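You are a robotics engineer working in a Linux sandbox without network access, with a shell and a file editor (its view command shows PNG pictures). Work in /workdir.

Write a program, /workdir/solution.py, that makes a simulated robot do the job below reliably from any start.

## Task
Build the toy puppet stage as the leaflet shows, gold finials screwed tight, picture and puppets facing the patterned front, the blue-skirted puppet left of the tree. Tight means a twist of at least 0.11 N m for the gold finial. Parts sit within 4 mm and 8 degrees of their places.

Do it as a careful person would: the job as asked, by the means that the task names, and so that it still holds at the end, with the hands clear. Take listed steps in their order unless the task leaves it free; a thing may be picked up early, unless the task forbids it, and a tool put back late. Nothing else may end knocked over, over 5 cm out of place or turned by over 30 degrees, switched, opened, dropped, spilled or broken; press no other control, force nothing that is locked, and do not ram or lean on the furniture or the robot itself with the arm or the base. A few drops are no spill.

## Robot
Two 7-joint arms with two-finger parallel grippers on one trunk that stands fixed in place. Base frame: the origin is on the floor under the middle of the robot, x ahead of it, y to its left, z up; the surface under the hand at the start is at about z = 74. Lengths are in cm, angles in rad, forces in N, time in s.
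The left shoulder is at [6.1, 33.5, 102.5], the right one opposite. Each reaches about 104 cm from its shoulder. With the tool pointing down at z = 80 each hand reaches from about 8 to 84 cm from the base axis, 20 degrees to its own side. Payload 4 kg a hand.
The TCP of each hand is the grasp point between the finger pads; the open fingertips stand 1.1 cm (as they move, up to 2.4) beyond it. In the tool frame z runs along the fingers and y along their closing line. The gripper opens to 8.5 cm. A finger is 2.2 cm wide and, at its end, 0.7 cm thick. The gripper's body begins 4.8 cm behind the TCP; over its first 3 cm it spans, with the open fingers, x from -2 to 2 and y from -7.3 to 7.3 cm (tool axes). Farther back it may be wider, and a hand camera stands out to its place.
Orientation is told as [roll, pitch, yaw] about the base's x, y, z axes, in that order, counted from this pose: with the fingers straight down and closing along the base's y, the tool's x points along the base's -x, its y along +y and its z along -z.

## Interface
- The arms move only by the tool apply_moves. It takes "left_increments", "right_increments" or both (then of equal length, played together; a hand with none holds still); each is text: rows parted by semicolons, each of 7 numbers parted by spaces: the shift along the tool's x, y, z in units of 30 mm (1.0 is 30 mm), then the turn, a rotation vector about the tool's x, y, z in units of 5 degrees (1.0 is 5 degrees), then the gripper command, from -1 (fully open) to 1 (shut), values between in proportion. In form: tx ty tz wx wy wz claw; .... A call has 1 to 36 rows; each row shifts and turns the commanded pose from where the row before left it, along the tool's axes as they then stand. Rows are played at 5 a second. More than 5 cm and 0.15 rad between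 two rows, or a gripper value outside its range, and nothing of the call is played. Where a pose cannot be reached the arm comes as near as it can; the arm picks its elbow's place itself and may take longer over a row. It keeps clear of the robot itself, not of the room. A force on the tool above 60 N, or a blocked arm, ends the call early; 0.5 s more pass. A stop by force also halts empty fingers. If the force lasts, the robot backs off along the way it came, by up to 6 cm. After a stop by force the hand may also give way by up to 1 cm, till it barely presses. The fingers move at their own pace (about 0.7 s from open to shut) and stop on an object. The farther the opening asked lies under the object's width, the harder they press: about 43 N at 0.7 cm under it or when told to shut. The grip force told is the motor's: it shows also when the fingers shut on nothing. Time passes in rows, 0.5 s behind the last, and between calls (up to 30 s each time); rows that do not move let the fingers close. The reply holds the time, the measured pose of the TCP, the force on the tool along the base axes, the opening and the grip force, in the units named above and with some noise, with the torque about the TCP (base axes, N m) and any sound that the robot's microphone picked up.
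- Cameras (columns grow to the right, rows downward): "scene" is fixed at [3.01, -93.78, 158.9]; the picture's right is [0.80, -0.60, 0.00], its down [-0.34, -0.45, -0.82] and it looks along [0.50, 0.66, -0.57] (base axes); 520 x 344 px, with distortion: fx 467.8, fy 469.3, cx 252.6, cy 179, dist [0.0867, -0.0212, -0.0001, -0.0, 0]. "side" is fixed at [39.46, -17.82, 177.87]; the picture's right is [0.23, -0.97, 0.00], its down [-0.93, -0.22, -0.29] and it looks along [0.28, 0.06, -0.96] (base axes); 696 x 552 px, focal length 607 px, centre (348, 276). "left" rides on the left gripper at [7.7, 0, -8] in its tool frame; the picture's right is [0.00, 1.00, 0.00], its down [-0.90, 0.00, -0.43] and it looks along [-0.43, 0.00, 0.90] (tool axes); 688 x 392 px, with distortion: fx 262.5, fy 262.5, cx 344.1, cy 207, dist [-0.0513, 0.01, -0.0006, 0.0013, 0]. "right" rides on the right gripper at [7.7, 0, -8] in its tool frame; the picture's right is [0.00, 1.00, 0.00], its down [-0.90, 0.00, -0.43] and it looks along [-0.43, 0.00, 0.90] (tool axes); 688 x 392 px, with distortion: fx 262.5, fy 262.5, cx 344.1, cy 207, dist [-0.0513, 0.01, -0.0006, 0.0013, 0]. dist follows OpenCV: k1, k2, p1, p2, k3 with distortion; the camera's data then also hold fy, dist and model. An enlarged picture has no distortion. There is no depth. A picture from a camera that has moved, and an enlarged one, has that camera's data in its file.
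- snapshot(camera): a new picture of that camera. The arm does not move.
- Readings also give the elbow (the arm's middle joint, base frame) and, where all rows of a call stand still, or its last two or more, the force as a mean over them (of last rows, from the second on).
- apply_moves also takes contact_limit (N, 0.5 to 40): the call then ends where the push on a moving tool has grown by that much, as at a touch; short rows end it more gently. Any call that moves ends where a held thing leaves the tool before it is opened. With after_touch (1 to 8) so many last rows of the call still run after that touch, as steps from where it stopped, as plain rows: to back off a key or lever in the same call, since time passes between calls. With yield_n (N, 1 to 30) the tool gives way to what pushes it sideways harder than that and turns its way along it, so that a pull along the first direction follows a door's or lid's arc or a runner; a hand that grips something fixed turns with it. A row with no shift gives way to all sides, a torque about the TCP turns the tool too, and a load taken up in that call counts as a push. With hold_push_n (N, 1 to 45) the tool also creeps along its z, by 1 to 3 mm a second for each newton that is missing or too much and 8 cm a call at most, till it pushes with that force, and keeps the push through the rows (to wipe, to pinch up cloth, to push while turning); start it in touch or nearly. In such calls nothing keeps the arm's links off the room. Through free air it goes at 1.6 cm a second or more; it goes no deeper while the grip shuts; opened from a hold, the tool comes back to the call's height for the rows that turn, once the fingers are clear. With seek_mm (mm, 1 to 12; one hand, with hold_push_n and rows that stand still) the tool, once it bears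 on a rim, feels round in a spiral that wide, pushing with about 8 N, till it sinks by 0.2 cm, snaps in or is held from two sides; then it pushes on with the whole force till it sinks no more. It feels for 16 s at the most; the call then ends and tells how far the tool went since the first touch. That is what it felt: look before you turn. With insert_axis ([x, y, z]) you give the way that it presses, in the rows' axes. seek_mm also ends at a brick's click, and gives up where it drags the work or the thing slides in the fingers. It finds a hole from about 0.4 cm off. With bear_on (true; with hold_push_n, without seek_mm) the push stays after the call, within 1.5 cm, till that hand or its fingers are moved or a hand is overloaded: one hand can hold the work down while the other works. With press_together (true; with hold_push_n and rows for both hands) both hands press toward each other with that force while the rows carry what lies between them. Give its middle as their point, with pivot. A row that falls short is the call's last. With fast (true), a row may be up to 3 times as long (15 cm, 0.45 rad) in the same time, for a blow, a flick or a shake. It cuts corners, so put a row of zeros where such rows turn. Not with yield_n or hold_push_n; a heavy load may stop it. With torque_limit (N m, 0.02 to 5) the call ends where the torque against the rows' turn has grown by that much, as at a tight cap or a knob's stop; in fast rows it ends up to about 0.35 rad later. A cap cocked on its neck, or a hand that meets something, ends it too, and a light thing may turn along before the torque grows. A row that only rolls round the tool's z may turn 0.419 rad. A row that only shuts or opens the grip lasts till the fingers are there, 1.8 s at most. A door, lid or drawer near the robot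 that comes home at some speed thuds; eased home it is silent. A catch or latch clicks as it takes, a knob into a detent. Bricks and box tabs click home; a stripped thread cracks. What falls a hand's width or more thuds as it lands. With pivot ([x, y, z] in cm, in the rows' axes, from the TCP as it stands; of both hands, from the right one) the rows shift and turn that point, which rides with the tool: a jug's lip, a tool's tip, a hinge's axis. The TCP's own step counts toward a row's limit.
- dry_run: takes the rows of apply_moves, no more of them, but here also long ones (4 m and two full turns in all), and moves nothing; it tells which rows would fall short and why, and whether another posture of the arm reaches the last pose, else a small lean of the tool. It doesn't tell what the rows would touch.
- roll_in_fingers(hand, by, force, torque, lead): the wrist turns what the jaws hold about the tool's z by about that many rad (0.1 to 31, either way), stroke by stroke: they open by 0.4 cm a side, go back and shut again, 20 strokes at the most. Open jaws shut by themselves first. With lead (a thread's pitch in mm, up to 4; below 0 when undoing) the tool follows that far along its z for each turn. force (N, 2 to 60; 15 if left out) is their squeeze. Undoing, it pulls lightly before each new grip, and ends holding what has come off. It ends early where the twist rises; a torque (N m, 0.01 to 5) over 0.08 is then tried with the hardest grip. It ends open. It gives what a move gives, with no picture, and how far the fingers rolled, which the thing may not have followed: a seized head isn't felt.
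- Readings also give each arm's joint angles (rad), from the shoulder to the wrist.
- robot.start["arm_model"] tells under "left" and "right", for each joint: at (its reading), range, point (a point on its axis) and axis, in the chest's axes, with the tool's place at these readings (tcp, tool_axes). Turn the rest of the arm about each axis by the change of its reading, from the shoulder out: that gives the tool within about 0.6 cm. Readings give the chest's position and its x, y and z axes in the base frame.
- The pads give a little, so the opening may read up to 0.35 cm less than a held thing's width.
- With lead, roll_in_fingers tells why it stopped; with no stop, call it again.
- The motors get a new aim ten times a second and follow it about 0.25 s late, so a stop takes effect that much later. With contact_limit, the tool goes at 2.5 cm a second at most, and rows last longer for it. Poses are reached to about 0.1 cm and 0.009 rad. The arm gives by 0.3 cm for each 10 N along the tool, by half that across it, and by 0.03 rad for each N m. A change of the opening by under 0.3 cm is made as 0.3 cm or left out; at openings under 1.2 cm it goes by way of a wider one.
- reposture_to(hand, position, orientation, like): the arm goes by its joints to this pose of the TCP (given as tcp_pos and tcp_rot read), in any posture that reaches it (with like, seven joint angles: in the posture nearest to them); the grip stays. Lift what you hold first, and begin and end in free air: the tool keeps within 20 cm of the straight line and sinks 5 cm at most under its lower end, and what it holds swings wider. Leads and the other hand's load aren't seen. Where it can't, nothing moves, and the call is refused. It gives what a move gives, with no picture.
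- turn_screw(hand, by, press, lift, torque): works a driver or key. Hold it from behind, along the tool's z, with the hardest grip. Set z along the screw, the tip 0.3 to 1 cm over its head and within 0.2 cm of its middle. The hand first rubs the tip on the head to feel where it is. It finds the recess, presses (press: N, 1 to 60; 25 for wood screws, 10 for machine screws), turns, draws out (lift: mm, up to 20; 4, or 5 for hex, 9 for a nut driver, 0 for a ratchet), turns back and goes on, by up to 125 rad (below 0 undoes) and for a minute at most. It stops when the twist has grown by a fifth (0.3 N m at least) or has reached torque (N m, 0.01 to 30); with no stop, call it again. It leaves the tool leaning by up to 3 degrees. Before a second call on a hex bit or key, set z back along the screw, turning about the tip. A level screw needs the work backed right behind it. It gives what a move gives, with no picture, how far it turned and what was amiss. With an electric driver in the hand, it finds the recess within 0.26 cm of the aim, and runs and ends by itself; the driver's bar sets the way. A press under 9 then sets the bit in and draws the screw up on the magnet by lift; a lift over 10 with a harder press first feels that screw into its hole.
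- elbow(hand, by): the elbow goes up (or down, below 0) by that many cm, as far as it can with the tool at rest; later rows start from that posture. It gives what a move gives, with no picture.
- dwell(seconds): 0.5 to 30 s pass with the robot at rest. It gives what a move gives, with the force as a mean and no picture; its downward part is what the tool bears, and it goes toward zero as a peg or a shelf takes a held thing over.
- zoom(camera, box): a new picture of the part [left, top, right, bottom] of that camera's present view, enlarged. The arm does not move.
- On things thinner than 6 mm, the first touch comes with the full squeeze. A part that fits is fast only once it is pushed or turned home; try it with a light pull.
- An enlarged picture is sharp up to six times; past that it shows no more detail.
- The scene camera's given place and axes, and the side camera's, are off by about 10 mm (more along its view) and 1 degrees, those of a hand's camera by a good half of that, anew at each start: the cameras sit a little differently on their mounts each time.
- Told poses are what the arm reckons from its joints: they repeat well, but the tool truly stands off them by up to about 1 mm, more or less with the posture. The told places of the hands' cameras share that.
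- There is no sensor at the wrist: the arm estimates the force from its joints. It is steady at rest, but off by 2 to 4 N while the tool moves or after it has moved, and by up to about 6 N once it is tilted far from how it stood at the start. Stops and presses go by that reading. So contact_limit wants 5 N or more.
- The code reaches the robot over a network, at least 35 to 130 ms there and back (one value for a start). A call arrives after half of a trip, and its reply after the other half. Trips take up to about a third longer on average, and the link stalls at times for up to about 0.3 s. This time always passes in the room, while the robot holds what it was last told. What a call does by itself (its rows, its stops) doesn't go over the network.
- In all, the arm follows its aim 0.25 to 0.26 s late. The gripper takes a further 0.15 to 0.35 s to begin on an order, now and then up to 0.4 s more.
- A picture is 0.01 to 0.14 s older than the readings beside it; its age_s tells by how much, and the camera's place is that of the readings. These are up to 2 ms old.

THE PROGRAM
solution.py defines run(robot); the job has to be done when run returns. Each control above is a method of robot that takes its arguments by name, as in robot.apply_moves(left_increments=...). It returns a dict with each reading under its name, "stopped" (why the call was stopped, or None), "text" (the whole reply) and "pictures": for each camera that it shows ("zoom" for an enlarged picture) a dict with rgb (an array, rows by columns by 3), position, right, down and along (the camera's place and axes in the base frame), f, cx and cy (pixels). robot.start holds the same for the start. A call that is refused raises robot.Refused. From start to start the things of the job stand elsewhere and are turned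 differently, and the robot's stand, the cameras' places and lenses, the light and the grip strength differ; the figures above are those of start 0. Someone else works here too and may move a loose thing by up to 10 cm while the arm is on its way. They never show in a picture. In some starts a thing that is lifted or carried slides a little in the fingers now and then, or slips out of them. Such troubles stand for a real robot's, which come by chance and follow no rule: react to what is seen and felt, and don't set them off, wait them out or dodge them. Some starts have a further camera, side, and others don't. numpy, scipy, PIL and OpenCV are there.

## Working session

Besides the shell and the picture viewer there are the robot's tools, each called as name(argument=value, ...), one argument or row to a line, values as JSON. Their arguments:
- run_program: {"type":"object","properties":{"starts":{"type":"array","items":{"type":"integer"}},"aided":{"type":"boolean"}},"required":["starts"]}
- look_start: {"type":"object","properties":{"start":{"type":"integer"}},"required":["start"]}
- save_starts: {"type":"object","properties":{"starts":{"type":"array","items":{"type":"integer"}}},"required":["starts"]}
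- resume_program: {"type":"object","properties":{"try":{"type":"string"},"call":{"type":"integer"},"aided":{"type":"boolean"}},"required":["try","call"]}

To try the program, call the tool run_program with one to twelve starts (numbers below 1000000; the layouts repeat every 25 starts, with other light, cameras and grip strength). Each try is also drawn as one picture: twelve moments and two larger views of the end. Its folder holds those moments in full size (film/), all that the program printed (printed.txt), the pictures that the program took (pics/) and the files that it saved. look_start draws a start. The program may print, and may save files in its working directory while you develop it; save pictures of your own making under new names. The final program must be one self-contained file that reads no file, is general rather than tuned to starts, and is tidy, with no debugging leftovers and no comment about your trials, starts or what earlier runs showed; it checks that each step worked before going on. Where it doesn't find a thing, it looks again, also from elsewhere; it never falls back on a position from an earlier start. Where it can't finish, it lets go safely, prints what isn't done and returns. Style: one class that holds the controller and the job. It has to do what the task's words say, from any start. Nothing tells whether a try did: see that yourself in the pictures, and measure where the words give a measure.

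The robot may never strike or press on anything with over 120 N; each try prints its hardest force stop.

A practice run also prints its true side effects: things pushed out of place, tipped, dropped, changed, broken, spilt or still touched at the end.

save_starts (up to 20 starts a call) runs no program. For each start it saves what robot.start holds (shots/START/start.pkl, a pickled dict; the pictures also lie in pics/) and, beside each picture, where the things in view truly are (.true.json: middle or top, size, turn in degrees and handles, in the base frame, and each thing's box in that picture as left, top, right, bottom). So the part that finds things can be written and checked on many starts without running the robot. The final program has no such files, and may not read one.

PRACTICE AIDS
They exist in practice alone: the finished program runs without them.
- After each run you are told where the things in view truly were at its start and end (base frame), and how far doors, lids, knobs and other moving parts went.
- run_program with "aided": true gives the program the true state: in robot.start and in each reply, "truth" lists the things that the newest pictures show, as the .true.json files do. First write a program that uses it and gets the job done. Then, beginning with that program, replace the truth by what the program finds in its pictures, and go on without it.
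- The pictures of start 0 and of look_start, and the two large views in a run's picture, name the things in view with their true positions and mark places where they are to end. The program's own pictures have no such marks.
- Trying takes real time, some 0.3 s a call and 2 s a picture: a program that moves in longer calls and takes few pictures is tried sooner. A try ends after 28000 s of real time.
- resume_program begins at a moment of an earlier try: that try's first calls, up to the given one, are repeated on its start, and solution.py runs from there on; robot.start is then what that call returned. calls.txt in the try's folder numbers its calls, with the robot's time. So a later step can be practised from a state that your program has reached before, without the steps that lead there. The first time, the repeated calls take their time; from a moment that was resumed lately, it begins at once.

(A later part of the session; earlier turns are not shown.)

```bash
cd /workdir/work && cat src/e_plan.py; sed -n 1,380p src/f_job.py
```

```text
# ------------------------------------------------------------------------------- handling

WIDE_GAP, SMALL_GAP, LEAST_GAP = 1.2, 0.7, 0.45  # beside each open finger


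def pinch(kind, tip, along, across, width, gap, cost):
    """A grip with the fingertips at a point of a part."""
    rotation = np.c_[np.cross(across, along), across, along]
    depth = 30 - cast(SHAPES[kind], tip - 30 * along, along[None])[0][0]
    return Record(pose=pose(tip - fingertip(width) * along, rotation), depth=np.clip(depth, 3, 8),
                  width=width, gap=gap, cost=cost)


def pinches(kind, closings, width, points, tilts, bites, lowest=-np.inf, best=0):
    """Ways to pinch a standing part, tilted from upright about the closing line.

    The fingertips reach a bite beyond a point, but no lower than `lowest`. The first closing
    line, point and bite and the tilt `best` are liked most.
    """
    grips = []
    for (c, closing), (p, point), (b, bite), tilt, side in itertools.product(
            enumerate(closings), enumerate(np.array(points, float)), enumerate(bites),
            sorted({*tilts, *np.negative(tilts)}), SIDES):
        angle = np.radians(tilt)
        along = turn(angle * closing) @ -Z
        if abs(tilt) < 80:
            bite = min(bite, (point[2] - lowest - 1.1 * abs(np.sin(angle))) / np.cos(angle))
        grips.append(pinch(kind, point + bite * along, along, side * closing, width, WIDE_GAP,
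                           abs(abs(tilt) - best) / 15 + c + 0.4 * p + 0.5 * b))
    return grips


def narrowed(grip):
    """A grip with the fingers barely open, for want of room."""
    return Record(**{**vars(grip), "gap": LEAST_GAP, "cost": grip.cost + 4})


def spare_pinches(part, frame, others):
    """Ways to pinch a part from above however it lies, each as deep as the things round it allow."""
    down, bites, grips = -frame[2, :3], np.arange(1.5, -0.25, -0.1), []
    for k, (closing, width, point) in enumerate(FALLEN[part.kind].handles):
        closing = unit(np.cross(down, Z + 0.001 * X)) if closing is None else closing
        if abs(closing @ down) > 0.6:
            continue
        straight = unit(down - closing * (closing @ down))
        for tilt, side in itertools.product(np.radians(spaced(70, 10)), SIDES):
            along = turn(tilt * closing) @ straight
            tool = pinch(part.kind, point, along, side * closing, width, 0, 0).pose
            tools = copies(tool, bites[:, None] * along)
            apt = clearance(carried(hand_balls(width + 0.5), tools),
                            [Record(form=part.form, pose=np.eye(4))]) > 0
            for gap, cost in ((SMALL_GAP, 2), (LEAST_GAP, 4)):
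                balls = np.vstack([hand_balls(width + more) for more in (0, 2 * gap)])
                free = apt & (clearance(carried(balls, frame @ tools), others) > 0.16)
                if free.any():
                    bite = bites[free.argmax()]
                    grips.append(pinch(part.kind, point + bite * along, along, side * closing, width,
                                       gap, cost + 0.3 * k + tilt ** 2 + 2 * max(0.8 - bite, 0)))
                    break
    return grips


def takeover(held_at, width, options):
    """The best of some (cost, grip) options that a hand at a pose on the part leaves room for."""
    def swept(tool, width, gap):
        balls = np.vstack([hand_balls(width + more) for more in (0, 2 * gap)])
        return carried(balls, [tool @ pose(-back * Z) for back in (0, 1.5, 3, 6)])

    giving, best = swept(held_at, width, SMALL_GAP), (np.inf, None)
    for cost, grip in options:
        if cost < best[0] - 0.3 and held_at[:3, 2] @ grip.pose[:3, 2] < 0.5:
            taking = swept(grip.pose, grip.width, grip.gap)
            room = min(*ball_gap(taking, giving[0]), *ball_gap(giving, taking[0]))
            if room > 0.5 and cost + max(2.5 - room, 0) < best[0]:
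                best = cost + max(2.5 - room, 0), grip
    return best


def handling(tips, depth, grips, twins=1, hover=(0, 0, 3), short=0.0, inset=0.0, axles=()):
    """How a kind of part goes in.

    Its tips sink by `depth` into their mouths, or stop `short` of that; each is aimed an `inset`
    toward the other. It looks the same in `twins` turns about z. It is first measured at `hover`
    from where the tips meet the mouths. Between the pads it may roll about the z of its `axles`.
    """
    tips = np.array(tips, float)
    return Record(tips=tips, mouths=tips + depth * Z - inset * np.sign(tips) * Y, depth=depth,
                  grips=grips, twins=twins, hover=np.array(hover, float), short=short, axles=axles)


def both_ends(y, z):
    return [(0, y, z), (0, -y, z)]


def puppet_handling(kind):
    return handling([(0, 0, -1.77)], 1.77, pinches(
        kind, [Y], 1.85, [(0, 0, 6.7)], (0, 15, 30, 45), [1.4], 5.15), axles=[np.eye(4)])


HANDLING = {
    "post": handling([(0, 0, -1.7)], 1.7, pinches(
        "post", [Y, X], 2.0, [(0, 0, 9.5), (0, 0, 7), (0, 0, 12)], range(45, 136, 15), [1.8],
        best=45)),
    "backdrop": handling(both_ends(11.8, 0), 15, pinches(
        "backdrop", [X], 0.5, [(0, y, 14.8) for y in (0, 2, -2, 4, -4, 6, -6, 8, -8, 10, -10)],
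        range(0, 61, 10), [3.8, 5, 6.2]), hover=(-3.5, 0, 1), inset=0.13),
    "gable": handling(both_ends(STUD_AT[1], 0), 2.8, pinches(
        "gable", [X], 1.3, [(0, 0, 3.7)], (0, 10, 20, 30, 40), [2, 0.7], 1.85), twins=2),
    "finial": handling([(0, 0, 0)], 1.2, pinches(
        "finial", [Y], 2.5, [(0, 0, 1.4)], (0, 15, 30, 40, 50), [1], 0.3), twins=12, short=0.5),
    "trestle": handling([(0, 0, -1.7)], 1.7, pinches(
        "trestle", [Y], 1.4, [(0, 0, 2.3)], (0, 15, 30, 45), [2], 0.6), twins=2),
    "trunk": handling(both_ends(TRESTLE_AT[1], -1.35), 2.25, pinches(
        "trunk", [X], 3.3, [(0, 0, 0), (0, 3, 0), (0, -3, 0)], (0, 15, 30), [1.2], -1), twins=2,
        hover=(-2, 0, 2), inset=0.06, axles=[pose(rotation=turn(np.pi / 2 * X))]),
    "tree": handling([(0, 0, -1.77)], 1.77, pinches(
        "tree", [X], 0.6, [(0, 0, 5.5)], (0, 15, 30, 45), [1.8])),
    "blue puppet": puppet_handling("blue puppet"), "red puppet": puppet_handling("red puppet"),
}


def toppled(tilt, axis=Y, rolls=1, about_axis=Z):
    return [turn(np.radians(tilt) * axis) @ turn(k * 2 * np.pi / rolls * about_axis)
            for k in range(rolls)]


def fallen(rests, *handles):
    """The turns in which a fallen part may rest, and its handles: closing line, width and points.
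    A round part has no closing line of its own."""
    return Record(rests=rests, handles=[(closing, width, np.array(point, float))
                                        for closing, width, points in handles for point in points])


def heights(*levels):
    return [level * Z for level in levels]


FALLEN_PUPPET = fallen(toppled(93, rolls=8), (None, 1.85, heights(6.7)), (None, 2.55, heights(1.1)))
FALLEN = {
    "post": fallen(toppled(90, rolls=4), *((closing, 2.0, heights(7.5, 10, 5, 12.5, 2.5))
                                           for closing in (X, Y))),
    "backdrop": fallen(toppled(0) + toppled(90, rolls=2), (X, 0.5, both_ends(10, 7.4))),
    "gable": fallen(toppled(0) + toppled(92), (Z, 1.6, both_ends(10.3, 0.8) + both_ends(12, 0.8))),
    "finial": fallen(toppled(0) + toppled(90), (None, 2.5, heights(0.9))),
    "trestle": fallen(toppled(90, X) + toppled(90) + toppled(180), (X, 4.4, heights(1.6)),
                      (Y, 1.4, heights(1.2))),
    "trunk": fallen(toppled(0, rolls=8, about_axis=Y), *(
        (closing, width, [0 * Y, *both_ends(3.5, 0), *both_ends(7, 0)])
        for closing, width in ((X, 3.3), (Z, 2.8)))),
    "tree": fallen(toppled(90), (Y, 5.6, heights(2.9))),
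    "blue puppet": FALLEN_PUPPET, "red puppet": FALLEN_PUPPET,
}

# The leaflet's steps: name, kind, place and turn on the floor, and what each tip goes into.
HALF_TURN = turn(np.pi * Z)
POSTS, TRESTLES = ("left post", "right post"), ("left trestle", "right trestle")
FINIALS = ("left finial", "right finial")
STEPS = [
    ("right post", "post", pose((POST_AT[0], -POST_AT[1], 0)), ["floor"]),
    ("left post", "post", pose((*POST_AT, 0), HALF_TURN), ["floor"]),
    ("backdrop", "backdrop", pose((POST_AT[0], 0, 0)), POSTS),
    ("gable", "gable", pose((POST_AT[0], 0, 15)), POSTS),
    ("right finial", "finial", pose((STUD_AT[0], -STUD_AT[1], 16.6)), ["right post"]),
    ("left finial", "finial", pose((*STUD_AT, 16.6)), ["left post"]),
    ("right trestle", "trestle", pose((TRESTLE_AT[0], -TRESTLE_AT[1], 0)), ["floor"]),
    ("left trestle", "trestle", pose((*TRESTLE_AT, 0)), ["floor"]),
    ("trunk", "trunk", pose((TRESTLE_AT[0], 0, 3.3)), TRESTLES),
    ("tree", "tree", pose((TRESTLE_AT[0], 0, 4.7)), ["trunk"]),
    ("blue puppet", "blue puppet", pose((TRESTLE_AT[0], FIGURE_STEP, 4.7)), ["trunk"]),
    ("red puppet", "red puppet", pose((TRESTLE_AT[0], -FIGURE_STEP, 4.7)), ["trunk"]),
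]

# Where parts stand in their holders. The three figures may take their sockets in any order.
FIGURES = ("tree", "red puppet", "blue puppet")
FIGURE_SOCKETS = [pose((-4.75, y, 0)) for y in (9, 0.5, -8)]
PACKINGS = {
    "floor": [{}],
    "post holder": [{"right post": pose((5.5, -5, 0)), "left post": pose((5.5, 5, 0), HALF_TURN),
                     "right trestle": pose((-4.5, -5, 0)), "left trestle": pose((-4.5, 5, 0))}],
    "figure holder": [{"backdrop": pose((5.95, 0, -1.8)), **dict(zip(order, FIGURE_SOCKETS))}
                      for order in itertools.permutations(FIGURES)],
}

# Room that the hands keep out of, from the floor's foot: the wall, and the cabinet with its fan.
ROOM = [block((36, 60), 150, (0, 150)), block((-17, 45), (61, 110), (0, 18)),
        block((-5, 36), (62, 110), (18, 65))]
TABLE = block((-26, 60), 150, (-10, 0))

# How far things may be from where they are thought to be: along and about a frame's axes.
SLIDING = (0.5, 0.5, 0.03, 0.001, 0.001, 0.06)
RESTING = (0.06, 0.06, 0.02, 0.001, 0.001, 0.003)
STANDING = (0.04, 0.04, 0.02, 0.003, 0.003, 0.01)
SWAYING = (0.03, 0.03, 0.02, 0.012, 0.012, 0.01)
TIPPING = (0.1, 0.1, 0.02, 0.03, 0.03, 0.02)
CENTRING = (0.3, 0.3, 0.01, 0.001, 0.001, 0.001)
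LOOSE = (0.3, 0.3, 0.3, 0.04, 0.04, 0.06)
LYING = (0.5, 0.5, 0.15, 0.02, 0.02, 0.3)
LEANING = (0.5, 0.5, 0.5, 0.15, 0.15, 0.15)
ROLLING = (0.001, 0.001, 0.001, 0.001, 0.001, 0.12)
PINCHED = (0.4, 0.15, 0.4, 0.005, 0.08, 0.005)

AWKWARD = 9  # the cost of a grip that is better handed over
LEVELS = np.array([0, 1.2, 2.3])  # on the table, against a board and on it
TOUCH = 6  # N
CROSSED = 2.2  # the doubt that is left by two good lines of sight
LEAD = 1.0  # of a long part's first tip over its second
STROKE_STEP, SHORT_STROKE = 0.14, 3  # rad, steps
LIGHT, FIRM = 0.4, 0.75  # squeezes; the light one slips round a finial at about 0.15 N m
ATTEMPTS = 5
MEETING_SPACE = (42, -12, 102), (57, 12, 112)
LOOKOUTS = [(0, 0, 0), (6, 10, 0), (6, -12, 0), (-4, 0, -8)]
TRIAL_OFFSETS = np.array([0 * X, 0 * X, X, -X, Y, -Y, *(1.4 * grid(SIDES, SIDES, [0]))]) * 0.07
# -------------------------------------------------------------------------------- the job

class StageBuilder:
    """Drives both arms and builds the stage. A step that goes wrong raises RuntimeError."""

    def __init__(self, robot):
        self.robot, self.state = robot, robot.start
        chest = pose(self.state["chest position"], np.transpose(self.state["chest axes"]))
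        self.arms = {hand: arm_of(self.state["arm_model"][hand], chest) for hand in HANDS}
        self.jaws = dict.fromkeys(HANDS, WIDEST)
        self.held = dict.fromkeys(HANDS)
        self.mounts = {hand: np.eye(4) for hand in HANDS}
        self.bias = {hand: np.zeros(3) for hand in HANDS}
        self.lenses, self.grey, self.dice = {}, {}, np.random.default_rng(0)
        for hand in HANDS:
            picture = self.state["pictures"][hand]
            mount = inv(self.tool(hand)) @ camera_of(picture)
            self.bias[hand] = picture["position"] - place(self.tool(hand), CAMERA_AT)
            self.lenses[hand] = Record(
                mount=pose(CAMERA_AT, mount[:3, :3]), f=picture["f"], cx=picture["cx"],
                cy=picture["cy"], size=np.array(picture["rgb"].shape[1::-1], float))
        self.table = TABLE_Z
        self.room = [self.keep_out(block((30, 150), 150, (0, TABLE_Z + 21)), np.eye(4))]
        self.parts = {name: Record(name=name, kind=kind, seat=seat, supports=supports)
                      for name, kind, seat, supports in STEPS}
        for name in ("leaflet", *PACKINGS):
            self.parts[name] = Record(name=name, kind=name, seat=np.eye(4), supports=())
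        for part in self.parts.values():
            vars(part).update(form=SHAPES[part.kind], use=HANDLING.get(part.kind), pose=None,
                              base=None, done=False, fallen=False, fit=0.0, seen=0.0, haunts=[],
                              tried=np.empty((0, 4, 4)),
                              packings=[dict(packing) for packing in PACKINGS.get(part.name, ())])

    @staticmethod
    def keep_out(corners, frame):
        return Record(form=shape([piece("black", corners)], 1), pose=frame)

    # ------------------------------------------------------------------------ what is where

    def tool(self, hand):
        rotation = Rotation.from_euler("xyz", self.state[hand + "_tcp_rot"]).as_matrix()
        return pose(self.state[hand + "_tcp_pos"] + self.bias[hand], rotation @ TOOL_DOWN)

    def joints(self, hand):
        return np.array(self.state[hand + "_joint angles"])

    def camera(self, hand):
        return self.tool(hand) @ self.lenses[hand].mount @ self.mounts[hand]

    def known(self, without=None):
        return [part for part in self.parts.values()
                if part.pose is not None and part is not without]

    def holding(self, part):
        return next((hand for hand in HANDS if self.held[hand] is part), None)

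    def group(self, base):
        """A board and the parts that stand in it."""
        return [part for part in self.known() if base.name in (part.name, part.base)]

    def load_balls(self, hand):
        """The hand and what it holds, as balls in the tool frame."""
        opening, part = self.state[hand + "_opening"], self.held[hand]
        balls = [hand_balls(width) for width in {opening, max(opening, self.jaws[hand])}]
        if part:
            balls.append(np.insert(place(part.in_hand, part.form.skin), 3, 0.1, axis=1))
        return np.vstack(balls)

    def bulk(self, hand):
        """A whole arm with its load, as a few large balls in the base frame."""
        balls = self.load_balls(hand)
        _, spread = np.unique((balls[:, :3] / 4).round(), axis=0, return_index=True)
        balls = np.vstack([balls[balls[:, 3] >= 2], balls[spread] * (1, 1, 1, 0) + (0, 0, 0, 2.5)])
        return np.vstack([carried(balls, self.tool(hand))[0],
                          link_balls(self.arms[hand], self.joints(hand))])

    def robot_balls(self, hand):
        balls = carried(hand_balls(self.state[hand + "_opening"]), self.tool(hand))[0]
< truncated lines 291-331 >
...(hand, line(before, goal, step, step / 12), contact_limit=TOUCH):
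                return True
            if apart(before, self.tool(hand))[0] < 0.25 + step:
                break
        return False

    def settle(self, hand, goal, point, tolerance=0.025):
        """Nudges the tool until a point that rides with it stands where `goal` puts it."""
        local = place(inv(goal), point)
        for attempt in range(7):
            tool = self.tool(hand)
            error = point - place(tool, local)
            askew = apart(tool, goal)[1] > 0.009 + tolerance / 10 and attempt < 2
            if not askew and norm(error * (1, 1, 0.3)) < tolerance + 0.008 * attempt:
                return
            self.slide(hand, goal if askew else shifted(tool, error), 0.3)

    def ways(self, hand, goal):
        """Paths to a pose, quickest first: more or less raised and drawn back, and turning
        either the short way or as the joints would."""
        arm, start, joints = self.arms[hand], self.tool(hand), self.joints(hand)

        def laid(turning, vias):
            across = [pose(at, frame[:3, :3])
                      for at, frame in zip(np.linspace(*vias, len(turning)), turning)]
            path = line(start, across[0]) + across + line(across[-1], goal)
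            return np.array([start, *(within_reach(arm, tool) for tool in path[:-1]), goal])

        ends = postures(arm, goal)
        ends = ends[np.argsort(norm(ends - joints, axis=1) + 2 * strain(arm, ends))]
        corners, turnings = np.array([start[:3, 3], goal[:3, 3]]), [[start, *line(start, goal)]]
        for end in [*ends[:1], *ends[np.abs(ends - ends[:1])[:, 4:].max(1) > 2.5][:1]]:
            end = follow(arm, end, [goal] * 2)
            if end is not None:
                count = int(max(norm(end[-1] - joints) / 0.07, apart(start, goal)[0] / 1.5)) + 2
                turnings.append([forward(arm, q)[0] for q in np.linspace(joints, end[-1], count)])
        options = []
        for turning in turnings:
            trail = follow(arm, joints, laid(turning, corners))
            if trail is None:
                continue
            angle = apart(np.array(turning[1:]), np.array(turning[:-1]))[1].sum()
            for up, back in itertools.product((0, 4, 9, 15, 23, 32), (0, 7, 15, 26)):
                vias = np.c_[np.minimum(corners[:, 0], max(corners[:, 0].max() - back, 36)),
                             corners[:, 1], np.maximum(corners[:, 2], corners[:, 2].min() + up)]
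                length = norm(vias - corners, axis=1).sum() + norm(vias[1] - vias[0])
                cost = (length + 18 * angle) / 22 + 2 * strain(arm, trail[-1])
                if all(abs(cost - option[0]) > 0.02 for option in options):
                    options.append((cost, turning, vias))
            if strain(arm, trail[-1]) < 1:
                break
        for cost, turning, vias in sorted(options, key=lambda option: option[0]):
            yield cost, laid(turning, vias)

    def route(self, hand, goal, then=(), alone=False, margin=2.0):
        """A clear way to a pose from which the arm can go on through `then`, or None."""
        arm, load, other = self.arms[hand], self.load_balls(hand), self.bulk(OTHER[hand])
        obstacles, setbacks = self.known(self.held[hand]) + self.room, 0
        for cost, path in self.ways(hand, goal):
            balls = carried(load, path)
            gaps = clearance(balls, obstacles)
            if not alone:
                gaps = np.minimum(gaps, ball_gap(balls[:, ::3], other) - 2)
            if gaps[-1] < 0 or setbacks > 4:
                return None
            lengths, angles = apart(path[:-1], path[1:])
            gone = np.r_[0, np.cumsum(lengths + 12 * angles)]
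            needed = np.minimum(gaps[0] + gone / 8, gaps[-1] + (gone[-1] - gone) / 8)
            if (gaps < np.minimum(margin, needed - 0.3)).any():
                continue
            setbacks += 1
            trail = follow(arm, self.joints(hand), [*path, *then])
            if trail is None or strain(arm, trail).max() > strain(arm, trail[0]) + 6:
                continue
            links = np.array([link_balls(arm, joints) for joints in [*trail[::3], trail[-1]]])
            link_gaps = ball_gap(links, other)
            if clearance(links, obstacles).min() > margin and (
                    alone or link_gaps.min() > min(3, link_gaps[0] - 0.5)):
                hand_gaps = ball_gap(carried(load[::3], [*path, *then]), other)
                apartness = min(link_gaps.min(), hand_gaps.min())
                return Record(cost=cost + 0.4 * max(12 - apartness, 0), apartness=apartness,
                              poses=paced(path, gaps, 2.5 if self.held[hand] else 4.5),
                              strain=strain(arm, trail[-1]))
        return None

    def best_route(self, hand, goals, alone=False, **conditions):
        """The cheapest route to one of several (cost, pose) goals."""
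        arm, start, other = self.arms[hand], self.tool(hand), self.bulk(OTHER[hand])
        least = [cost + np.dot(apart(start, goal), (1, 18)) / 22 for cost, goal in goals]
        best, tried = None, 0
        for k in np.argsort(least):
            if best and (least[k] > best.cost or tried > 7) or tried > 30:
                break
            cost, goal = goals[k]
            end = easiest(arm, goal)
            if end is None or best and least[k] + 2 * strain(arm, end) > best.cost:
                continue
            if alone or ball_gap(link_balls(arm, end), other) > 4:
                route, tried = self.route(hand, goal, alone=alone, **conditions), tried + 1
                if route and (not best or route.cost + cost < best.cost):
                    best, route.cost = route, route.cost + cost
        return best

    def ease(self, hand):
        """Raises an elbow that has drifted out to one side."""
        arm, joints = self.arms[hand], self.joints(hand)
        options = postures(arm, self.tool(hand))
        options = np.vstack([joints, options[np.abs(options - joints).max(1) < 1.8]])
        best = options[strain(arm, options).argmin()]
        rise = forward(arm, best)[1][3, 2] - forward(arm, joints)[1][3, 2]
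        if strain(arm, best) < strain(arm, joints) - 0.3 and rise > 1:
            self.call("elbow", hand=hand, by=float(rise))

    def travel(self, hand, goals, then=(), right_of_way=True, needed=True):
        """Takes a hand to one of several goals; with the right of way, the other makes room."""
        for margin, afresh in ((2.0, False), (1.2, False), (0.6, True), (0.6, False)):
            if afresh and not needed:
                return False
            if afresh:
                self.unwind(hand, goals)
            self.ease(hand)
            route = right_of_way and self.best_route(hand, goals, True, then=then, margin=margin)
            if route and route.apartness < 6:
                route = self.park(OTHER[hand])
            route = route or self.best_route(hand, goals, then=then, margin=margin)
            if route and (margin < 1 or route.strain < 4) and self.drive(hand, route):
                return True
        raise RuntimeError(f"the {hand} hand has no clear way")

    def drive(self, hand, route):
        """Follows a route. Tells whether the arm came to its end."""
        if not self.play(hand, route.poses):
            raise RuntimeError(f"the {hand} hand was held up on its way")
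        return np.dot(apart(self.tool(hand), route.poses[-1]), (1, 15)) < 1.5

    def park(self, hand):
        """Takes a hand up and out to its own side."""
        arm = self.arms[hand]
        wrist = arm.shoulder + (48, 12 * SIDE[hand], 34)
        goals = [(6 * tilt, pose(wrist, turn(yaw * Z) @ turn(tilt * X) @ turn(roll * Z) @ TOOL_DOWN)
                  @ pose(arm.hand * Z))
                 for tilt, yaw, roll in np.vstack([grid([0], [0], spaced(3, 0.5)),
                                                   grid([0.7, 1.4], spaced(3, 1), spaced(3, 1))])]
        for margin in (2.0, 1.2, 0.6):
            self.ease(hand)
            route = self.best_route(hand, goals, margin=margin)
            if route and self.drive(hand, route):
                return
        raise RuntimeError(f"the {hand} hand has no clear way back")

    def unwind(self, hand, goals):
        """Parks a hand and there turns the joints into a fresh posture that suits its goal."""
        arm = self.arms[hand]
        ends = (easiest(arm, goal) for _, goal in sorted(goals, key=lambda entry: entry[0]))
        joints = next((end for end in ends if end is not None), None)
        if joints is None:
            raise RuntimeError(f"the {hand} hand cannot reach that far")
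        self.park(hand)
        joints[:4] = easiest(arm, pose(arm.shoulder + (48, 0, 1), TOOL_DOWN))[:4] * (0, 1, 0, 1)
        start, obstacles = self.joints(hand), self.known(self.held[hand]) + self.room
        shares = np.linspace(0, 1, int(np.abs((joints - start) * (*[4] * 6, 1)).max()) + 2)[1:]
        for inward, rearing in grid((0, 0.25, 0.5), (0, 0.3, 0.6)):
            detour = (inward * SIDE[hand], rearing, 0, 0, 0, 0, 0)
            trail = start + np.outer(shares, joints - start) - np.outer(np.sin(np.pi * shares), detour)
            balls = carried(self.load_balls(hand), [forward(arm, posture)[0] for posture in trail])
            if min(*clearance(balls, obstacles), *ball_gap(balls, self.bulk(OTHER[hand]))) > 3:
                return self.reposture(hand, trail)

    def reposture(self, hand, trail):
        """Takes an arm through postures by its joints, leaving out any that it cannot reach."""
        for posture in trail:
            tool = forward(self.arms[hand], posture)[0]
            angles = Rotation.from_matrix(tool[:3, :3] @ TOOL_DOWN).as_euler("xyz")
            with contextlib.suppress(self.robot.Refused):
                self.call("reposture_to", hand=hand, position=tool[:3, 3].tolist(),
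                          orientation=angles.tolist(), like=posture.tolist())

    # ------------------------------------------------------------------------------ looking

    def photo(self, hand, points=None):
        """An enlarged picture of some points, or of all that a hand's camera sees."""
        lens = self.lenses[hand]
        half = middle = lens.size / 2
        if points is not None:
            view = Record(pose=self.camera(hand), **vars(lens))
            spots = np.clip(np.transpose(project(view, points)[:2]), 0, lens.size)
            half = half * np.clip((np.ptp(spots, axis=0) / lens.size).max() * 1.15 + 0.04, 1 / 6, 1)
            middle = np.clip((spots.min(0) + spots.max(0)) / 2, half, lens.size - half)
        box = np.r_[middle - half, middle + half].tolist()
        picture = self.call("zoom", camera=hand, box=box)["pictures"]["zoom"]
        view = Record(hand=hand, pose=camera_of(picture) @ self.mounts[hand], f=picture["f"],
                      cx=picture["cx"], cy=picture["cy"], maps=None)
        view.cover = robot_cover(view, np.vstack([self.robot_balls(side) for side in HANDS]),
                                 picture["rgb"].shape[:2])
        if hand not in self.grey:
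            self.grey[hand] = table_grey(view, picture["rgb"])
        view.image = np.float32(picture["rgb"] / self.grey[hand])
        return view

    def visible(self, eye, marks, balls):
        """How much a camera would see of a tip or of its mouth, whichever is less."""
        clear = ball_depth(eye, unit(marks - eye), balls) > norm(marks - eye, axis=1)
        clear &= ~blocked(eye, marks, self.known(), 1.3)
        return min(clear[:-6].mean(), clear[-6:].mean())

    def aimed(self, hand, eye, target, roll):
        """The tool pose that has a target in the clear part of the camera's view."""
        ahead = unit(target - eye)
        right = unit(np.cross(Z, ahead))
        rotation = np.c_[right, np.cross(ahead, right), ahead] @ turn(roll * Z) @ turn(-0.17 * X)
        return pose(eye, rotation) @ inv(self.lenses[hand].mount)

    def watch(self, hand, marks, earlier, needed):
        """Takes a hand to where it sees some marks, across the earlier lines of sight."""
        arm, target = self.arms[hand], marks.mean(0)
        self.jaws[hand] = WIDEST
        balls, goals = self.robot_balls(OTHER[hand]), []
        beside = wrist_of(arm, self.tool(OTHER[hand]))[1]
        for azimuth, rise, span in grid(np.arange(24) * np.pi / 12, (0.25, 0.5, 0.75), (30, 40, 52)):
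            sight = turn(azimuth * Z) @ (np.cos(rise), 0, np.sin(rise))
            eye = target + span * sight
            if norm(eye - arm.shoulder) > arm.reach + 15 or any(sight @ old > 0.93 for old in earlier):
                continue
            tools = np.array([self.aimed(hand, eye, target, roll) for roll in spaced(2.8, 0.7)])
            wrists = wrist_of(arm, tools)
            spans, aside = norm(wrists, axis=1), (wrists[:, 1] - beside) * SIDE[hand]
            tools = tools[(spans > 34) & (spans < arm.reach - 2) & (aside > 10) & (wrists[:, 0] > 8)]
            seen = len(tools) and self.visible(eye, marks, balls)
            if seen > 0.3:
                cost = (10 * doubt([*earlier, sight]) * bool(earlier) + 25 * (1 - seen) + span / 6
                        + 4 * abs(rise - 0.5))
                goals += [(cost, tool) for tool in tools]
        if goals:
            balls = carried(hand_balls(WIDEST)[::3], [tool for _, tool in goals])
            gaps = np.minimum(clearance(balls, self.known() + self.room),
                              ball_gap(balls, self.bulk(OTHER[hand])) - 4)
            goals = [goal for goal, gap in zip(goals, gaps) if gap > 3]
        return bool(goals) and self.travel(hand, goals, right_of_way=False, needed=needed)

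    def overlook(self, shift=(0, 0, 0)):
        """Wide pictures from above the table's front edge, one with each free hand."""
        hands = [hand for hand in HANDS if not self.held[hand]]
        for hand in hands:
            self.jaws[hand] = WIDEST
            eye = np.add((38, 15 if hand == "left" else -35, self.table + 46), shift)
            self.travel(hand, [(8 * abs(roll), self.aimed(hand, eye, eye + (28, 0, -46), roll))
                               for roll in spaced(0.6, 0.15)], needed=not any(shift))
        return [self.photo(hand) for hand in hands]

    def corners(self, part):
        return place(part.pose, part.form.corners)

    def guesses(self, part, frames, views, reach):
        """Fitted copies of a resting part, each searched for round a pose; the best first."""
        form, found = part.form, []
        shifts = grid(*[spaced(reach, form.grain)] * 2, [0])
        for frame in frames:
            turned = [about(place(frame, form.middle), share * form.yaw_step * Z) @ frame
                      for share in spaced(1, 0.5)]
            frame = match(form, views, turned, shifts, Z)[1]
            found.append(trial(part, frame, (pose(place(frame, form.middle)), SLIDING), views,
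                               self.known(), (1.2, 0.6)))
```

```bash
cd /workdir/work && sed -n 380,760p src/f_job.py
```

```text
                               self.known(), (1.2, 0.6)))
        return sorted(found, key=lambda guess: -guess.score)

    def confirm(self, base, views):
        """Measures a thing, with all that stands in it, in closer pictures than some wide ones.
        Forgets it if it is not there."""
        group = self.group(base)
        corners = np.vstack([self.corners(item) for item in group])
        views = [self.photo(view.hand, corners) for view in views]
        fit([(group, pose(place(base.pose, base.form.middle)), SLIDING)], views, self.known(),
            (1.0, 0.45, 0.2))
        if borne_out(group) < 0.4:
            self.forget(base)
        elif len(base.packings) > 1:
            self.arrange(base, views, 1, 0)

    def free_places(self, levels):
        """Where a thing may rest: on the bare table or, higher up, close to something else."""
        places = grid(np.arange(40, 96), np.arange(-70, 44), self.table + levels)
        gaps = clearance(np.insert(places + Z, 3, 0, axis=1)[:, None], self.known())
        return places[(gaps > 0.8) & ((places[:, 2] == self.table) | (gaps < 3))]

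    def vacant(self, guess):
        return clearance(np.r_[place(guess.pose, guess.form.middle), 0][None], self.known()) > 0

    def search(self, part, views):
        """Looks for a thing that stands on the table."""
        frames = likely_places(part.form, views, np.eye(3), self.free_places(LEVELS[:1]), 3)
        for guess in self.guesses(part, frames, views, 1.5 + 0.12 * part.form.radius):
            if part.pose is None and guess.score > 1.1 and self.vacant(guess):
                part.pose = guess.pose
                if part.packings:
                    self.arrange(part, views, 4, 3)
                self.confirm(part, views)

    def rummage(self, part, views):
        """Looks for a part that may have fallen: in any turn, on the boards and in its sockets."""
        views = [masked(view, [item for item in self.known() if item.use]) for view in views]
        places, tried = self.free_places(LEVELS), []
        frames = [frame for rest in FALLEN[part.kind].rests
                  for frame in likely_places(part.form, views, rest, places, 2)]
        for guess in self.guesses(part, frames + part.haunts, views, 1.5):
            middle = place(guess.pose, part.form.middle)
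            if (part.pose is None and guess.score > 0.6 and len(tried) < 3 and self.vacant(guess)
                    and all(norm(middle - place_tried) > 4 for place_tried in tried)):
                tried.append(middle)
                self.examine(part, guess.pose)

    def close_views(self, part, frame):
        """Pictures of a place where a part may lie, from above and from two sides."""
        middle, sights = place(frame, part.form.middle), []
        round_it = middle + block(part.form.radius + 1, part.form.radius + 1, 2)
        hands = sorted((hand for hand in HANDS if not self.held[hand]),
                       key=lambda hand: norm(self.arms[hand].shoulder - middle))
        views = [self.photo(hand, round_it) for hand in hands]
        marks = middle + (place(frame, part.form.skin) - middle) * 0.7
        for hand in hands[:1] * 2 + hands[1:]:
            if doubt(sights) > CROSSED and self.watch(hand, marks, sights, False):
                views.append(self.photo(hand, round_it))
                sights.append(unit(self.camera(hand)[:3, 3] - middle))
        return views

    def examine(self, part, frame):
        """Decides whether a fallen part lies near a pose, and which way up and round."""
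        form, views, others = part.form, self.close_views(part, frame), self.known()
        middle, found = place(frame, form.middle), []
        places = middle * (1, 1, 0) + grid(spaced(2.5, 0.5), spaced(2.5, 0.5), self.table + LEVELS)
        starts = likely_turns(form, views, FALLEN[part.kind].rests, places) + [frame]
        for start, leaning in itertools.product(starts, (False, True)):
            start = home_in(form, views, start) if leaning else start
            freedom = pose(place(start, form.middle)), LEANING if leaning else LYING
            guess = trial(part, start, freedom, views, others, (0.6, 0.3, 0.15))
            found.append(((guess.fit - 0.45 - 0.02 * leaning) * guess.seen, guess))
        best = max(found, key=lambda entry: entry[0])[1]
        if best.fit > 0.5 and best.score > 0.9 and self.vacant(best):
            part.pose, part.fallen = best.pose, True

    def forget(self, part):
        for item in self.group(part):
            item.pose = item.base = None

    def missing(self):
        """The things whose places are not known, but for those that stand in a board."""
        packed = [name for board in PACKINGS for name in self.parts[board].packings[0]]
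        return [part for part in self.parts.values() if part.pose is None and part.name not in packed]

    def find(self, parts, method):
        """Searches for things, large ones first, from further lookouts if need be."""
        for shift in LOOKOUTS:
            parts = [part for part in parts if part.pose is None]
            views = self.overlook(shift) if parts else []
            for part in sorted(parts, key=lambda part: -part.form.radius):
                method(part, views)

    @staticmethod
    def need(*parts):
        if any(part.pose is None for part in parts):
            raise RuntimeError("not found: " + ", ".join(p.name for p in parts if p.pose is None))

    def arrange(self, board, views, quarters, reach):
        """Decides which way round a board lies, just where, and what stands where in it."""
        shifts, options = grid(spaced(reach, 0.33), spaced(reach, 0.33), [0]), []

        def heat(part, frame, level=None):
            looks = [template(part.form, frame, view, level) for view in views]
            return agreement(views, looks, copies(frame, shifts))

        for quarter in range(quarters):
            frame = board.pose @ pose(rotation=turn(quarter * np.pi / 2 * Z))
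            own = heat(board, frame) + 0.02 * frame[0, 0]
            for packing in board.packings:
                total = own + sum(heat(self.parts[name], frame @ socket, frame[2, 3])
                                  for name, socket in packing.items())
                options.append((total.max(), shifted(frame, shifts[total.argmax()]), packing))
        _, board.pose, best = max(options, key=lambda option: option[0])
        board.packings.sort(key=lambda packing: packing is not best)
        self.tidy(board)

    def tidy(self, board):
        """Takes a board to lie level, with all its parts straight in it. Gives that group."""
        board.pose = upright(board.pose)
        board.pose[2, 3] = self.table + BOARD_HEIGHT[board.name]
        for name, socket in board.packings[0].items():
            self.parts[name].pose, self.parts[name].base = board.pose @ socket, board.name
        return self.group(board)

    def calibrate(self, floor):
        """Measures how the cameras sit on the hands, from pictures of the floor."""
        views = [self.photo(hand, self.corners(floor)) for hand in HANDS]
        for hand, side in SIDE.items():
            for offset, roll in (((-14, 12 * side, 36), -1.2 * side),
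                                 ((-18, 0, 36), np.pi), ((-28, 16 * side, 34), 1.4 * side)):
                eye = floor.pose[:3, 3] + offset
                self.travel(hand, [(8 * abs(more), self.aimed(hand, eye, floor.pose[:3, 3],
                                                              roll + more))
                                   for more in spaced(0.6, 0.3)])
                views.append(self.photo(hand, self.corners(floor)))
            self.park(hand)
        for reaches in ((1.6, 1.0, 0.5), (0.4, 0.2)):
            fit([([floor], floor.pose, (1, 1, 0.1, 0.001, 0.001, 0.06))], views, [floor], reaches,
                self.mounts)
        if floor.fit < 0.4:
            raise RuntimeError("the cameras could not be measured against the floor")

    def survey(self):
        floor, finials = self.parts["floor"], [self.parts[name] for name in FINIALS]
        self.find([floor], self.search)
        self.need(floor)
        self.calibrate(floor)
        self.table = floor.pose[2, 3] - BOARD_HEIGHT["floor"]
        self.find(self.missing(), self.search)
        self.need(*(part for part in self.parts.values() if part.name != "leaflet"))
        for part, frame in zip(finials, sorted((item.pose for item in finials),
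                                               key=lambda frame: -frame[1, 3])):
            part.pose = frame
        foot = pose((*floor.pose[:2, 3], self.table), turn(np.arctan(np.tan(heading(floor.pose))) * Z))
        self.room = [self.keep_out(corners, foot) for corners in (TABLE, *ROOM)]

    # ------------------------------------------------------------------------------ picking

    def mouths(self, part):
        """Where a part's tips go in, by the measured poses of what takes them."""
        supports = [self.parts[name] for name in part.supports]
        return np.array([place(item.pose @ inv(item.seat) @ part.seat, mouth)
                         for item, mouth in zip(supports, part.use.mouths)])

    def entry(self, part, spin):
        """The pose in which a part's tips just meet their mouths."""
        mouths, tips = self.mouths(part), part.use.tips
        yaw = heading(self.parts["floor"].pose @ part.seat) + spin
        if len(tips) == 2:
            yaw = np.arctan2(*(mouths[0] - mouths[1])[:2] * (-1, 1))
        return pose(mouths.mean(0), turn(yaw * Z)) @ pose(-tips.mean(0))

    def hover(self, part, spin):
        return shifted(self.entry(part, spin), self.parts["floor"].pose[:3, :3] @ part.use.hover)

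    def lift_of(self, part):
        """How far a part has to rise to come clear of the others."""
        rises = np.arange(1.5, 20, 0.5)
        skin = np.insert(place(part.pose, part.form.skin), 3, 0, axis=1)
        gaps = clearance(skin + rises[:, None, None] * (0, 0, 1, 0), self.known(part))
        return rises[np.argmax(gaps > 0.9)] * Z

    def approach(self, hand, tool, grip, spare=0):
        """The poses before a grip: where the hand looks first, and just short of the part."""
        arm = self.arms[hand]
        *farther, near = (leant_back(arm, tool @ pose(-(grip.depth + spare + more) * Z))
                          for more in (6, 3, 1))
        return next((far for far in farther if len(postures(arm, far))), near), near

    def stance_cost(self, hand, part, grip, stance):
        """What it costs to grip a part that stands at the first of a stance's poses and to take it
        through the others; infinite where the arm cannot, or the open hand has no room."""
        arm, tools = self.arms[hand], np.array(stance.frames) @ grip.pose
        far, near = self.approach(hand, tools[0], grip)
        joints = [easiest(arm, tool) for tool in (near, tools[0], tools[-1])]
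        if any(posture is None for posture in joints):
            return np.inf
        opened, shut = hand_balls(grip.width + 2 * min(grip.gap, stance.gap)), hand_balls(grip.width)
        others = self.known(part) + self.room
        path = carried(opened, [far, *line(far, near, 3), *line(near, tools[0], 1)])
        if clearance(path, [Record(form=part.form, pose=stance.frames[0])]).min() < 0.3:
            return np.inf
        room = min(clearance(path, others).min(), clearance(carried(shut, tools), others).min(),
                   clearance(link_balls(arm, joints[0]), others) - 2)
        if room < 0.15:
            return np.inf
        repeats = np.dot((1, 5), apart(part.tried, tools[0])) < 2
        return strain(arm, np.array(joints)).max() + 3 * max(1 - room, 0) + 3 * repeats.sum()

    def ranked(self, hand, grip, stances):
        """The stances that are within an arm's reach with a grip, by the least that they cost."""
        arm, found = self.arms[hand], []
        for stance in stances:
            spans = norm(wrist_of(arm, np.array(stance.frames) @ grip.pose), axis=1)
            if 27 < spans.min() and spans.max() < arm.reach:
                found.append((stance.cost + 0.8 * max(spans.max() - arm.reach + 3, 0), stance))
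        return sorted(found, key=lambda entry: entry[0])

    def cheapest(self, hand, part, grip, stances):
        """The cost of the best of some stances for a grip, and that stance."""
        best, choice = np.inf, None
        for cost, stance in self.ranked(hand, grip, stances):
            if cost < best - 0.3:
                cost += self.stance_cost(hand, part, grip, stance)
                best, choice = (cost, stance) if cost < best else (best, choice)
        return best, choice

    def pick_stances(self, part):
        """The turns in which a part can be taken as standing, each with its lift."""
        lift, twins = self.lift_of(part), part.use.twins
        picks = [(0.0, part.pose @ pose(rotation=turn(k * 2 * np.pi / twins * Z)))
                 for k in range(twins)]
        if twins == 2 and not part.fallen:
            picks = [(3.0 * (frame[0, 0] < 0), frame) for _, frame in picks]
        if part.kind == "backdrop" and part.base:
            picks.append((6.0, part.pose @ pose(rotation=turn(-0.05 * Y))))
        return [Record(cost=cost, gap=WIDE_GAP, frames=[frame, shifted(frame, lift)])
                for cost, frame in picks]

    def place_stances(self, part):
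        """The turns in which a part can go in, each seated, just above that and hovering."""
        use, stances = part.use, []
        for spin in np.arange(use.twins if use.twins > 2 else 1) * 2 * np.pi / use.twins:
            entry = self.entry(part, spin)
            frames = [shifted(entry, rise * Z) for rise in (use.short - use.depth, 0.8)]
            stances.append(Record(cost=0.0, gap=SMALL_GAP, spin=spin,
                                  frames=[*frames, self.hover(part, spin)]))
        return stances

    def placing_grips(self, hand, part):
        """The grips in which a hand can place a part, each with its cost; the cheapest first."""
        places = self.place_stances(part)
        return sorted(((grip.cost + self.cheapest(hand, part, grip, places)[0], grip)
                       for grip in part.use.grips), key=lambda option: option[0])

    def choose_grip(self, part, anyhow):
        """The hand and grip that suit both where a part lies and where it goes, or None.
        To get it `anyhow`, it may also be one from which the other hand can take the part over."""
        picks, places = self.pick_stances(part), self.place_stances(part)
        grips = part.use.grips + [narrowed(grip) for grip in part.use.grips]
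        if anyhow:
            takers = {hand: self.placing_grips(OTHER[hand], part) for hand in HANDS}
            for pick in picks[:2 if part.use.twins == 2 else 1]:
                grips += spare_pinches(part, pick.frames[0], self.known(part) + self.room)
        options = []
        for hand, grip in itertools.product(HANDS, grips):
            ranks = self.ranked(hand, grip, picks), self.ranked(hand, grip, places)
            if ranks[0] and (ranks[1] or anyhow):
                least = grip.cost + sum(rank[0][0] for rank in ranks if rank)
                options.append((least, hand, grip))
        best, plan = np.inf, None
        for least, hand, grip in sorted(options, key=lambda option: option[0]):
            if least > best - 0.3:
                break
            cost, pick = self.cheapest(hand, part, grip, picks)
            if grip.cost + cost < best:
                onward = self.cheapest(hand, part, grip, places)[0]
                passing = anyhow and onward > AWKWARD
                if passing:
                    onward = AWKWARD + takeover(grip.pose, grip.width, takers[hand])[0]
                if grip.cost + cost + onward < best:
                    best = grip.cost + cost + onward
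                    plan = Record(hand=hand, grip=grip, passing=passing,
                                  stance=inv(part.pose) @ pick.frames[0])
        return plan

    def spot(self, hand, part):
        """Measures a part before the hand that is about to take it."""
        base, before, giver = self.parts[part.base or part.name], part.pose, self.holding(part)
        middle, corners = place(before, part.form.middle), self.corners(part)
        views = [self.photo(hand, np.vstack([corners + 3 * side for side in (X, -X, Y, -Y)]))]
        if giver:
            views.append(self.photo(giver, corners))
            self.follow_slide(giver, part, views)
            freedoms = self.held_freedoms(giver, part, 1)
        elif part.base:
            views.append(self.photo(hand, self.corners(base)))
            freedoms = [(self.group(base), base.pose, SLIDING), ([part], before, STANDING)]
        else:
            part.pose = self.guesses(part, [before], views, 3)[0].pose
            freedoms = [([part], pose(middle), SLIDING)]
        fit(freedoms, views, self.known(), (1.0, 0.4, 0.15))
        if part.base not in (None, "floor") and part.fit < 0.5:
            leans = [trial(part, part.pose @ pose(rotation=turn(lean * Y)), (part.pose, TIPPING),
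                           views, self.known(), (0.6, 0.3, 0.15)) for lean in (0, -0.06, 0.06)]
            vars(part).update(vars(max(leans, key=lambda guess: guess.score)))
        if giver:
            part.in_hand = inv(self.tool(giver)) @ part.pose
        elif part.use.twins > 2:
            part.pose = facing_as(part.pose, before)
        if borne_out(self.group(base)) < 0.35 or borne_out([part]) < 0.25:
            self.forget(base)
            raise RuntimeError(f"the {part.name} is not where it was")
        if norm(place(part.pose, part.form.middle) - middle) > 1.5:
            raise RuntimeError(f"the {part.name} was moved")

    def reach_for(self, hand, part, grip, stance, then=()):
        """Brings the open fingers round a part, looking twice on the way."""
        def goal():
            return part.pose @ stance @ grip.pose

        self.jaws[hand], offered = grip.width + 2 * grip.gap, bool(self.holding(part))
        far, near = self.approach(hand, goal(), grip, 3 * offered)
        self.travel(hand, [(0, far)], [*line(far, near), *line(near, goal()), *then], not offered)
        self.spot(hand, part)
        self.slide(hand, self.approach(hand, goal(), grip)[1], 1.2)
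        self.spot(hand, part)
        self.slide(hand, self.approach(hand, goal(), grip)[1])
        if not self.feel(hand, goal(), 0.5):
            raise RuntimeError(f"the fingers met something on the way to the {part.name}")
        self.settle(hand, goal(), goal()[:3, 3], 0.06)
        if np.dot(apart(self.tool(hand), goal()), (1, 5)) > 0.7:
            raise RuntimeError(f"the {hand} hand falls short of the {part.name}")
        return goal()

    def grasp(self, hand, part, grip, stance):
        """Closes a hand on a part."""
        goal = self.reach_for(hand, part, grip, stance)
        offset = inv(self.tool(hand)) @ goal
        self.set_jaws(hand, 0)
        if abs(self.state[hand + "_opening"] - grip.width) > 0.4:
            self.set_jaws(hand, grip.width + 2 * grip.gap)
            raise RuntimeError(f"the fingers did not close on the {part.name}")
        part.in_hand = nudge(np.r_[offset[:3, 3] * (1, 0, 1), turn_of(offset) * Y]) @ inv(grip.pose)
        self.held, part.grip = {hand: part, OTHER[hand]: None}, grip

    def pick(self, part):
        """Takes a part and lifts it clear. Gives the hand that holds it."""
        plan = self.choose_grip(part, part.fallen) or self.choose_grip(part, True)
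        if plan is None:
            raise RuntimeError(f"no grip suits the {part.name}")
        lift, part.passing = self.lift_of(part), plan.passing
        part.tried = np.vstack([part.tried, [part.pose @ plan.stance @ plan.grip.pose]])
        self.grasp(plan.hand, part, plan.grip, plan.stance)
        if part.base:
            board = self.parts[part.base]
            socket = board.packings[0][part.name]
            board.packings = [packing for packing in board.packings if packing.pop(part.name) is socket]
        part.base, part.haunts = None, [part.pose, self.parts["floor"].pose @ part.seat]
        self.slide(plan.hand, within_reach(self.arms[plan.hand], shifted(self.tool(plan.hand), lift)))
        return plan.hand

    # ------------------------------------------------------------------------- handing over

    def meeting_cost(self, hand, tool, part):
        """What it costs a hand to come straight up to a pose in free air; infinite if it cannot."""
        arm, path = self.arms[hand], line(tool, tool @ pose(-13 * Z))
        wrists = wrist_of(arm, np.array([tool, path[-1]]))
        spans = norm(wrists, axis=1)
        if spans.min() < 32 or spans.max() > arm.reach - 3 or wrists[:, 0].min() < 8:
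            return np.inf
        joints = easiest(arm, path[-1])
        trail = None if joints is None else follow(arm, joints, [*path[::-1], tool])
        balls = carried(hand_balls(WIDEST)[::3], [tool, path[-1]])
        if trail is None or clearance(balls, self.known(part) + self.room).min() < 3:
            return np.inf
        return strain(arm, trail).max()

    def meetings(self, giver, part, grip):
```

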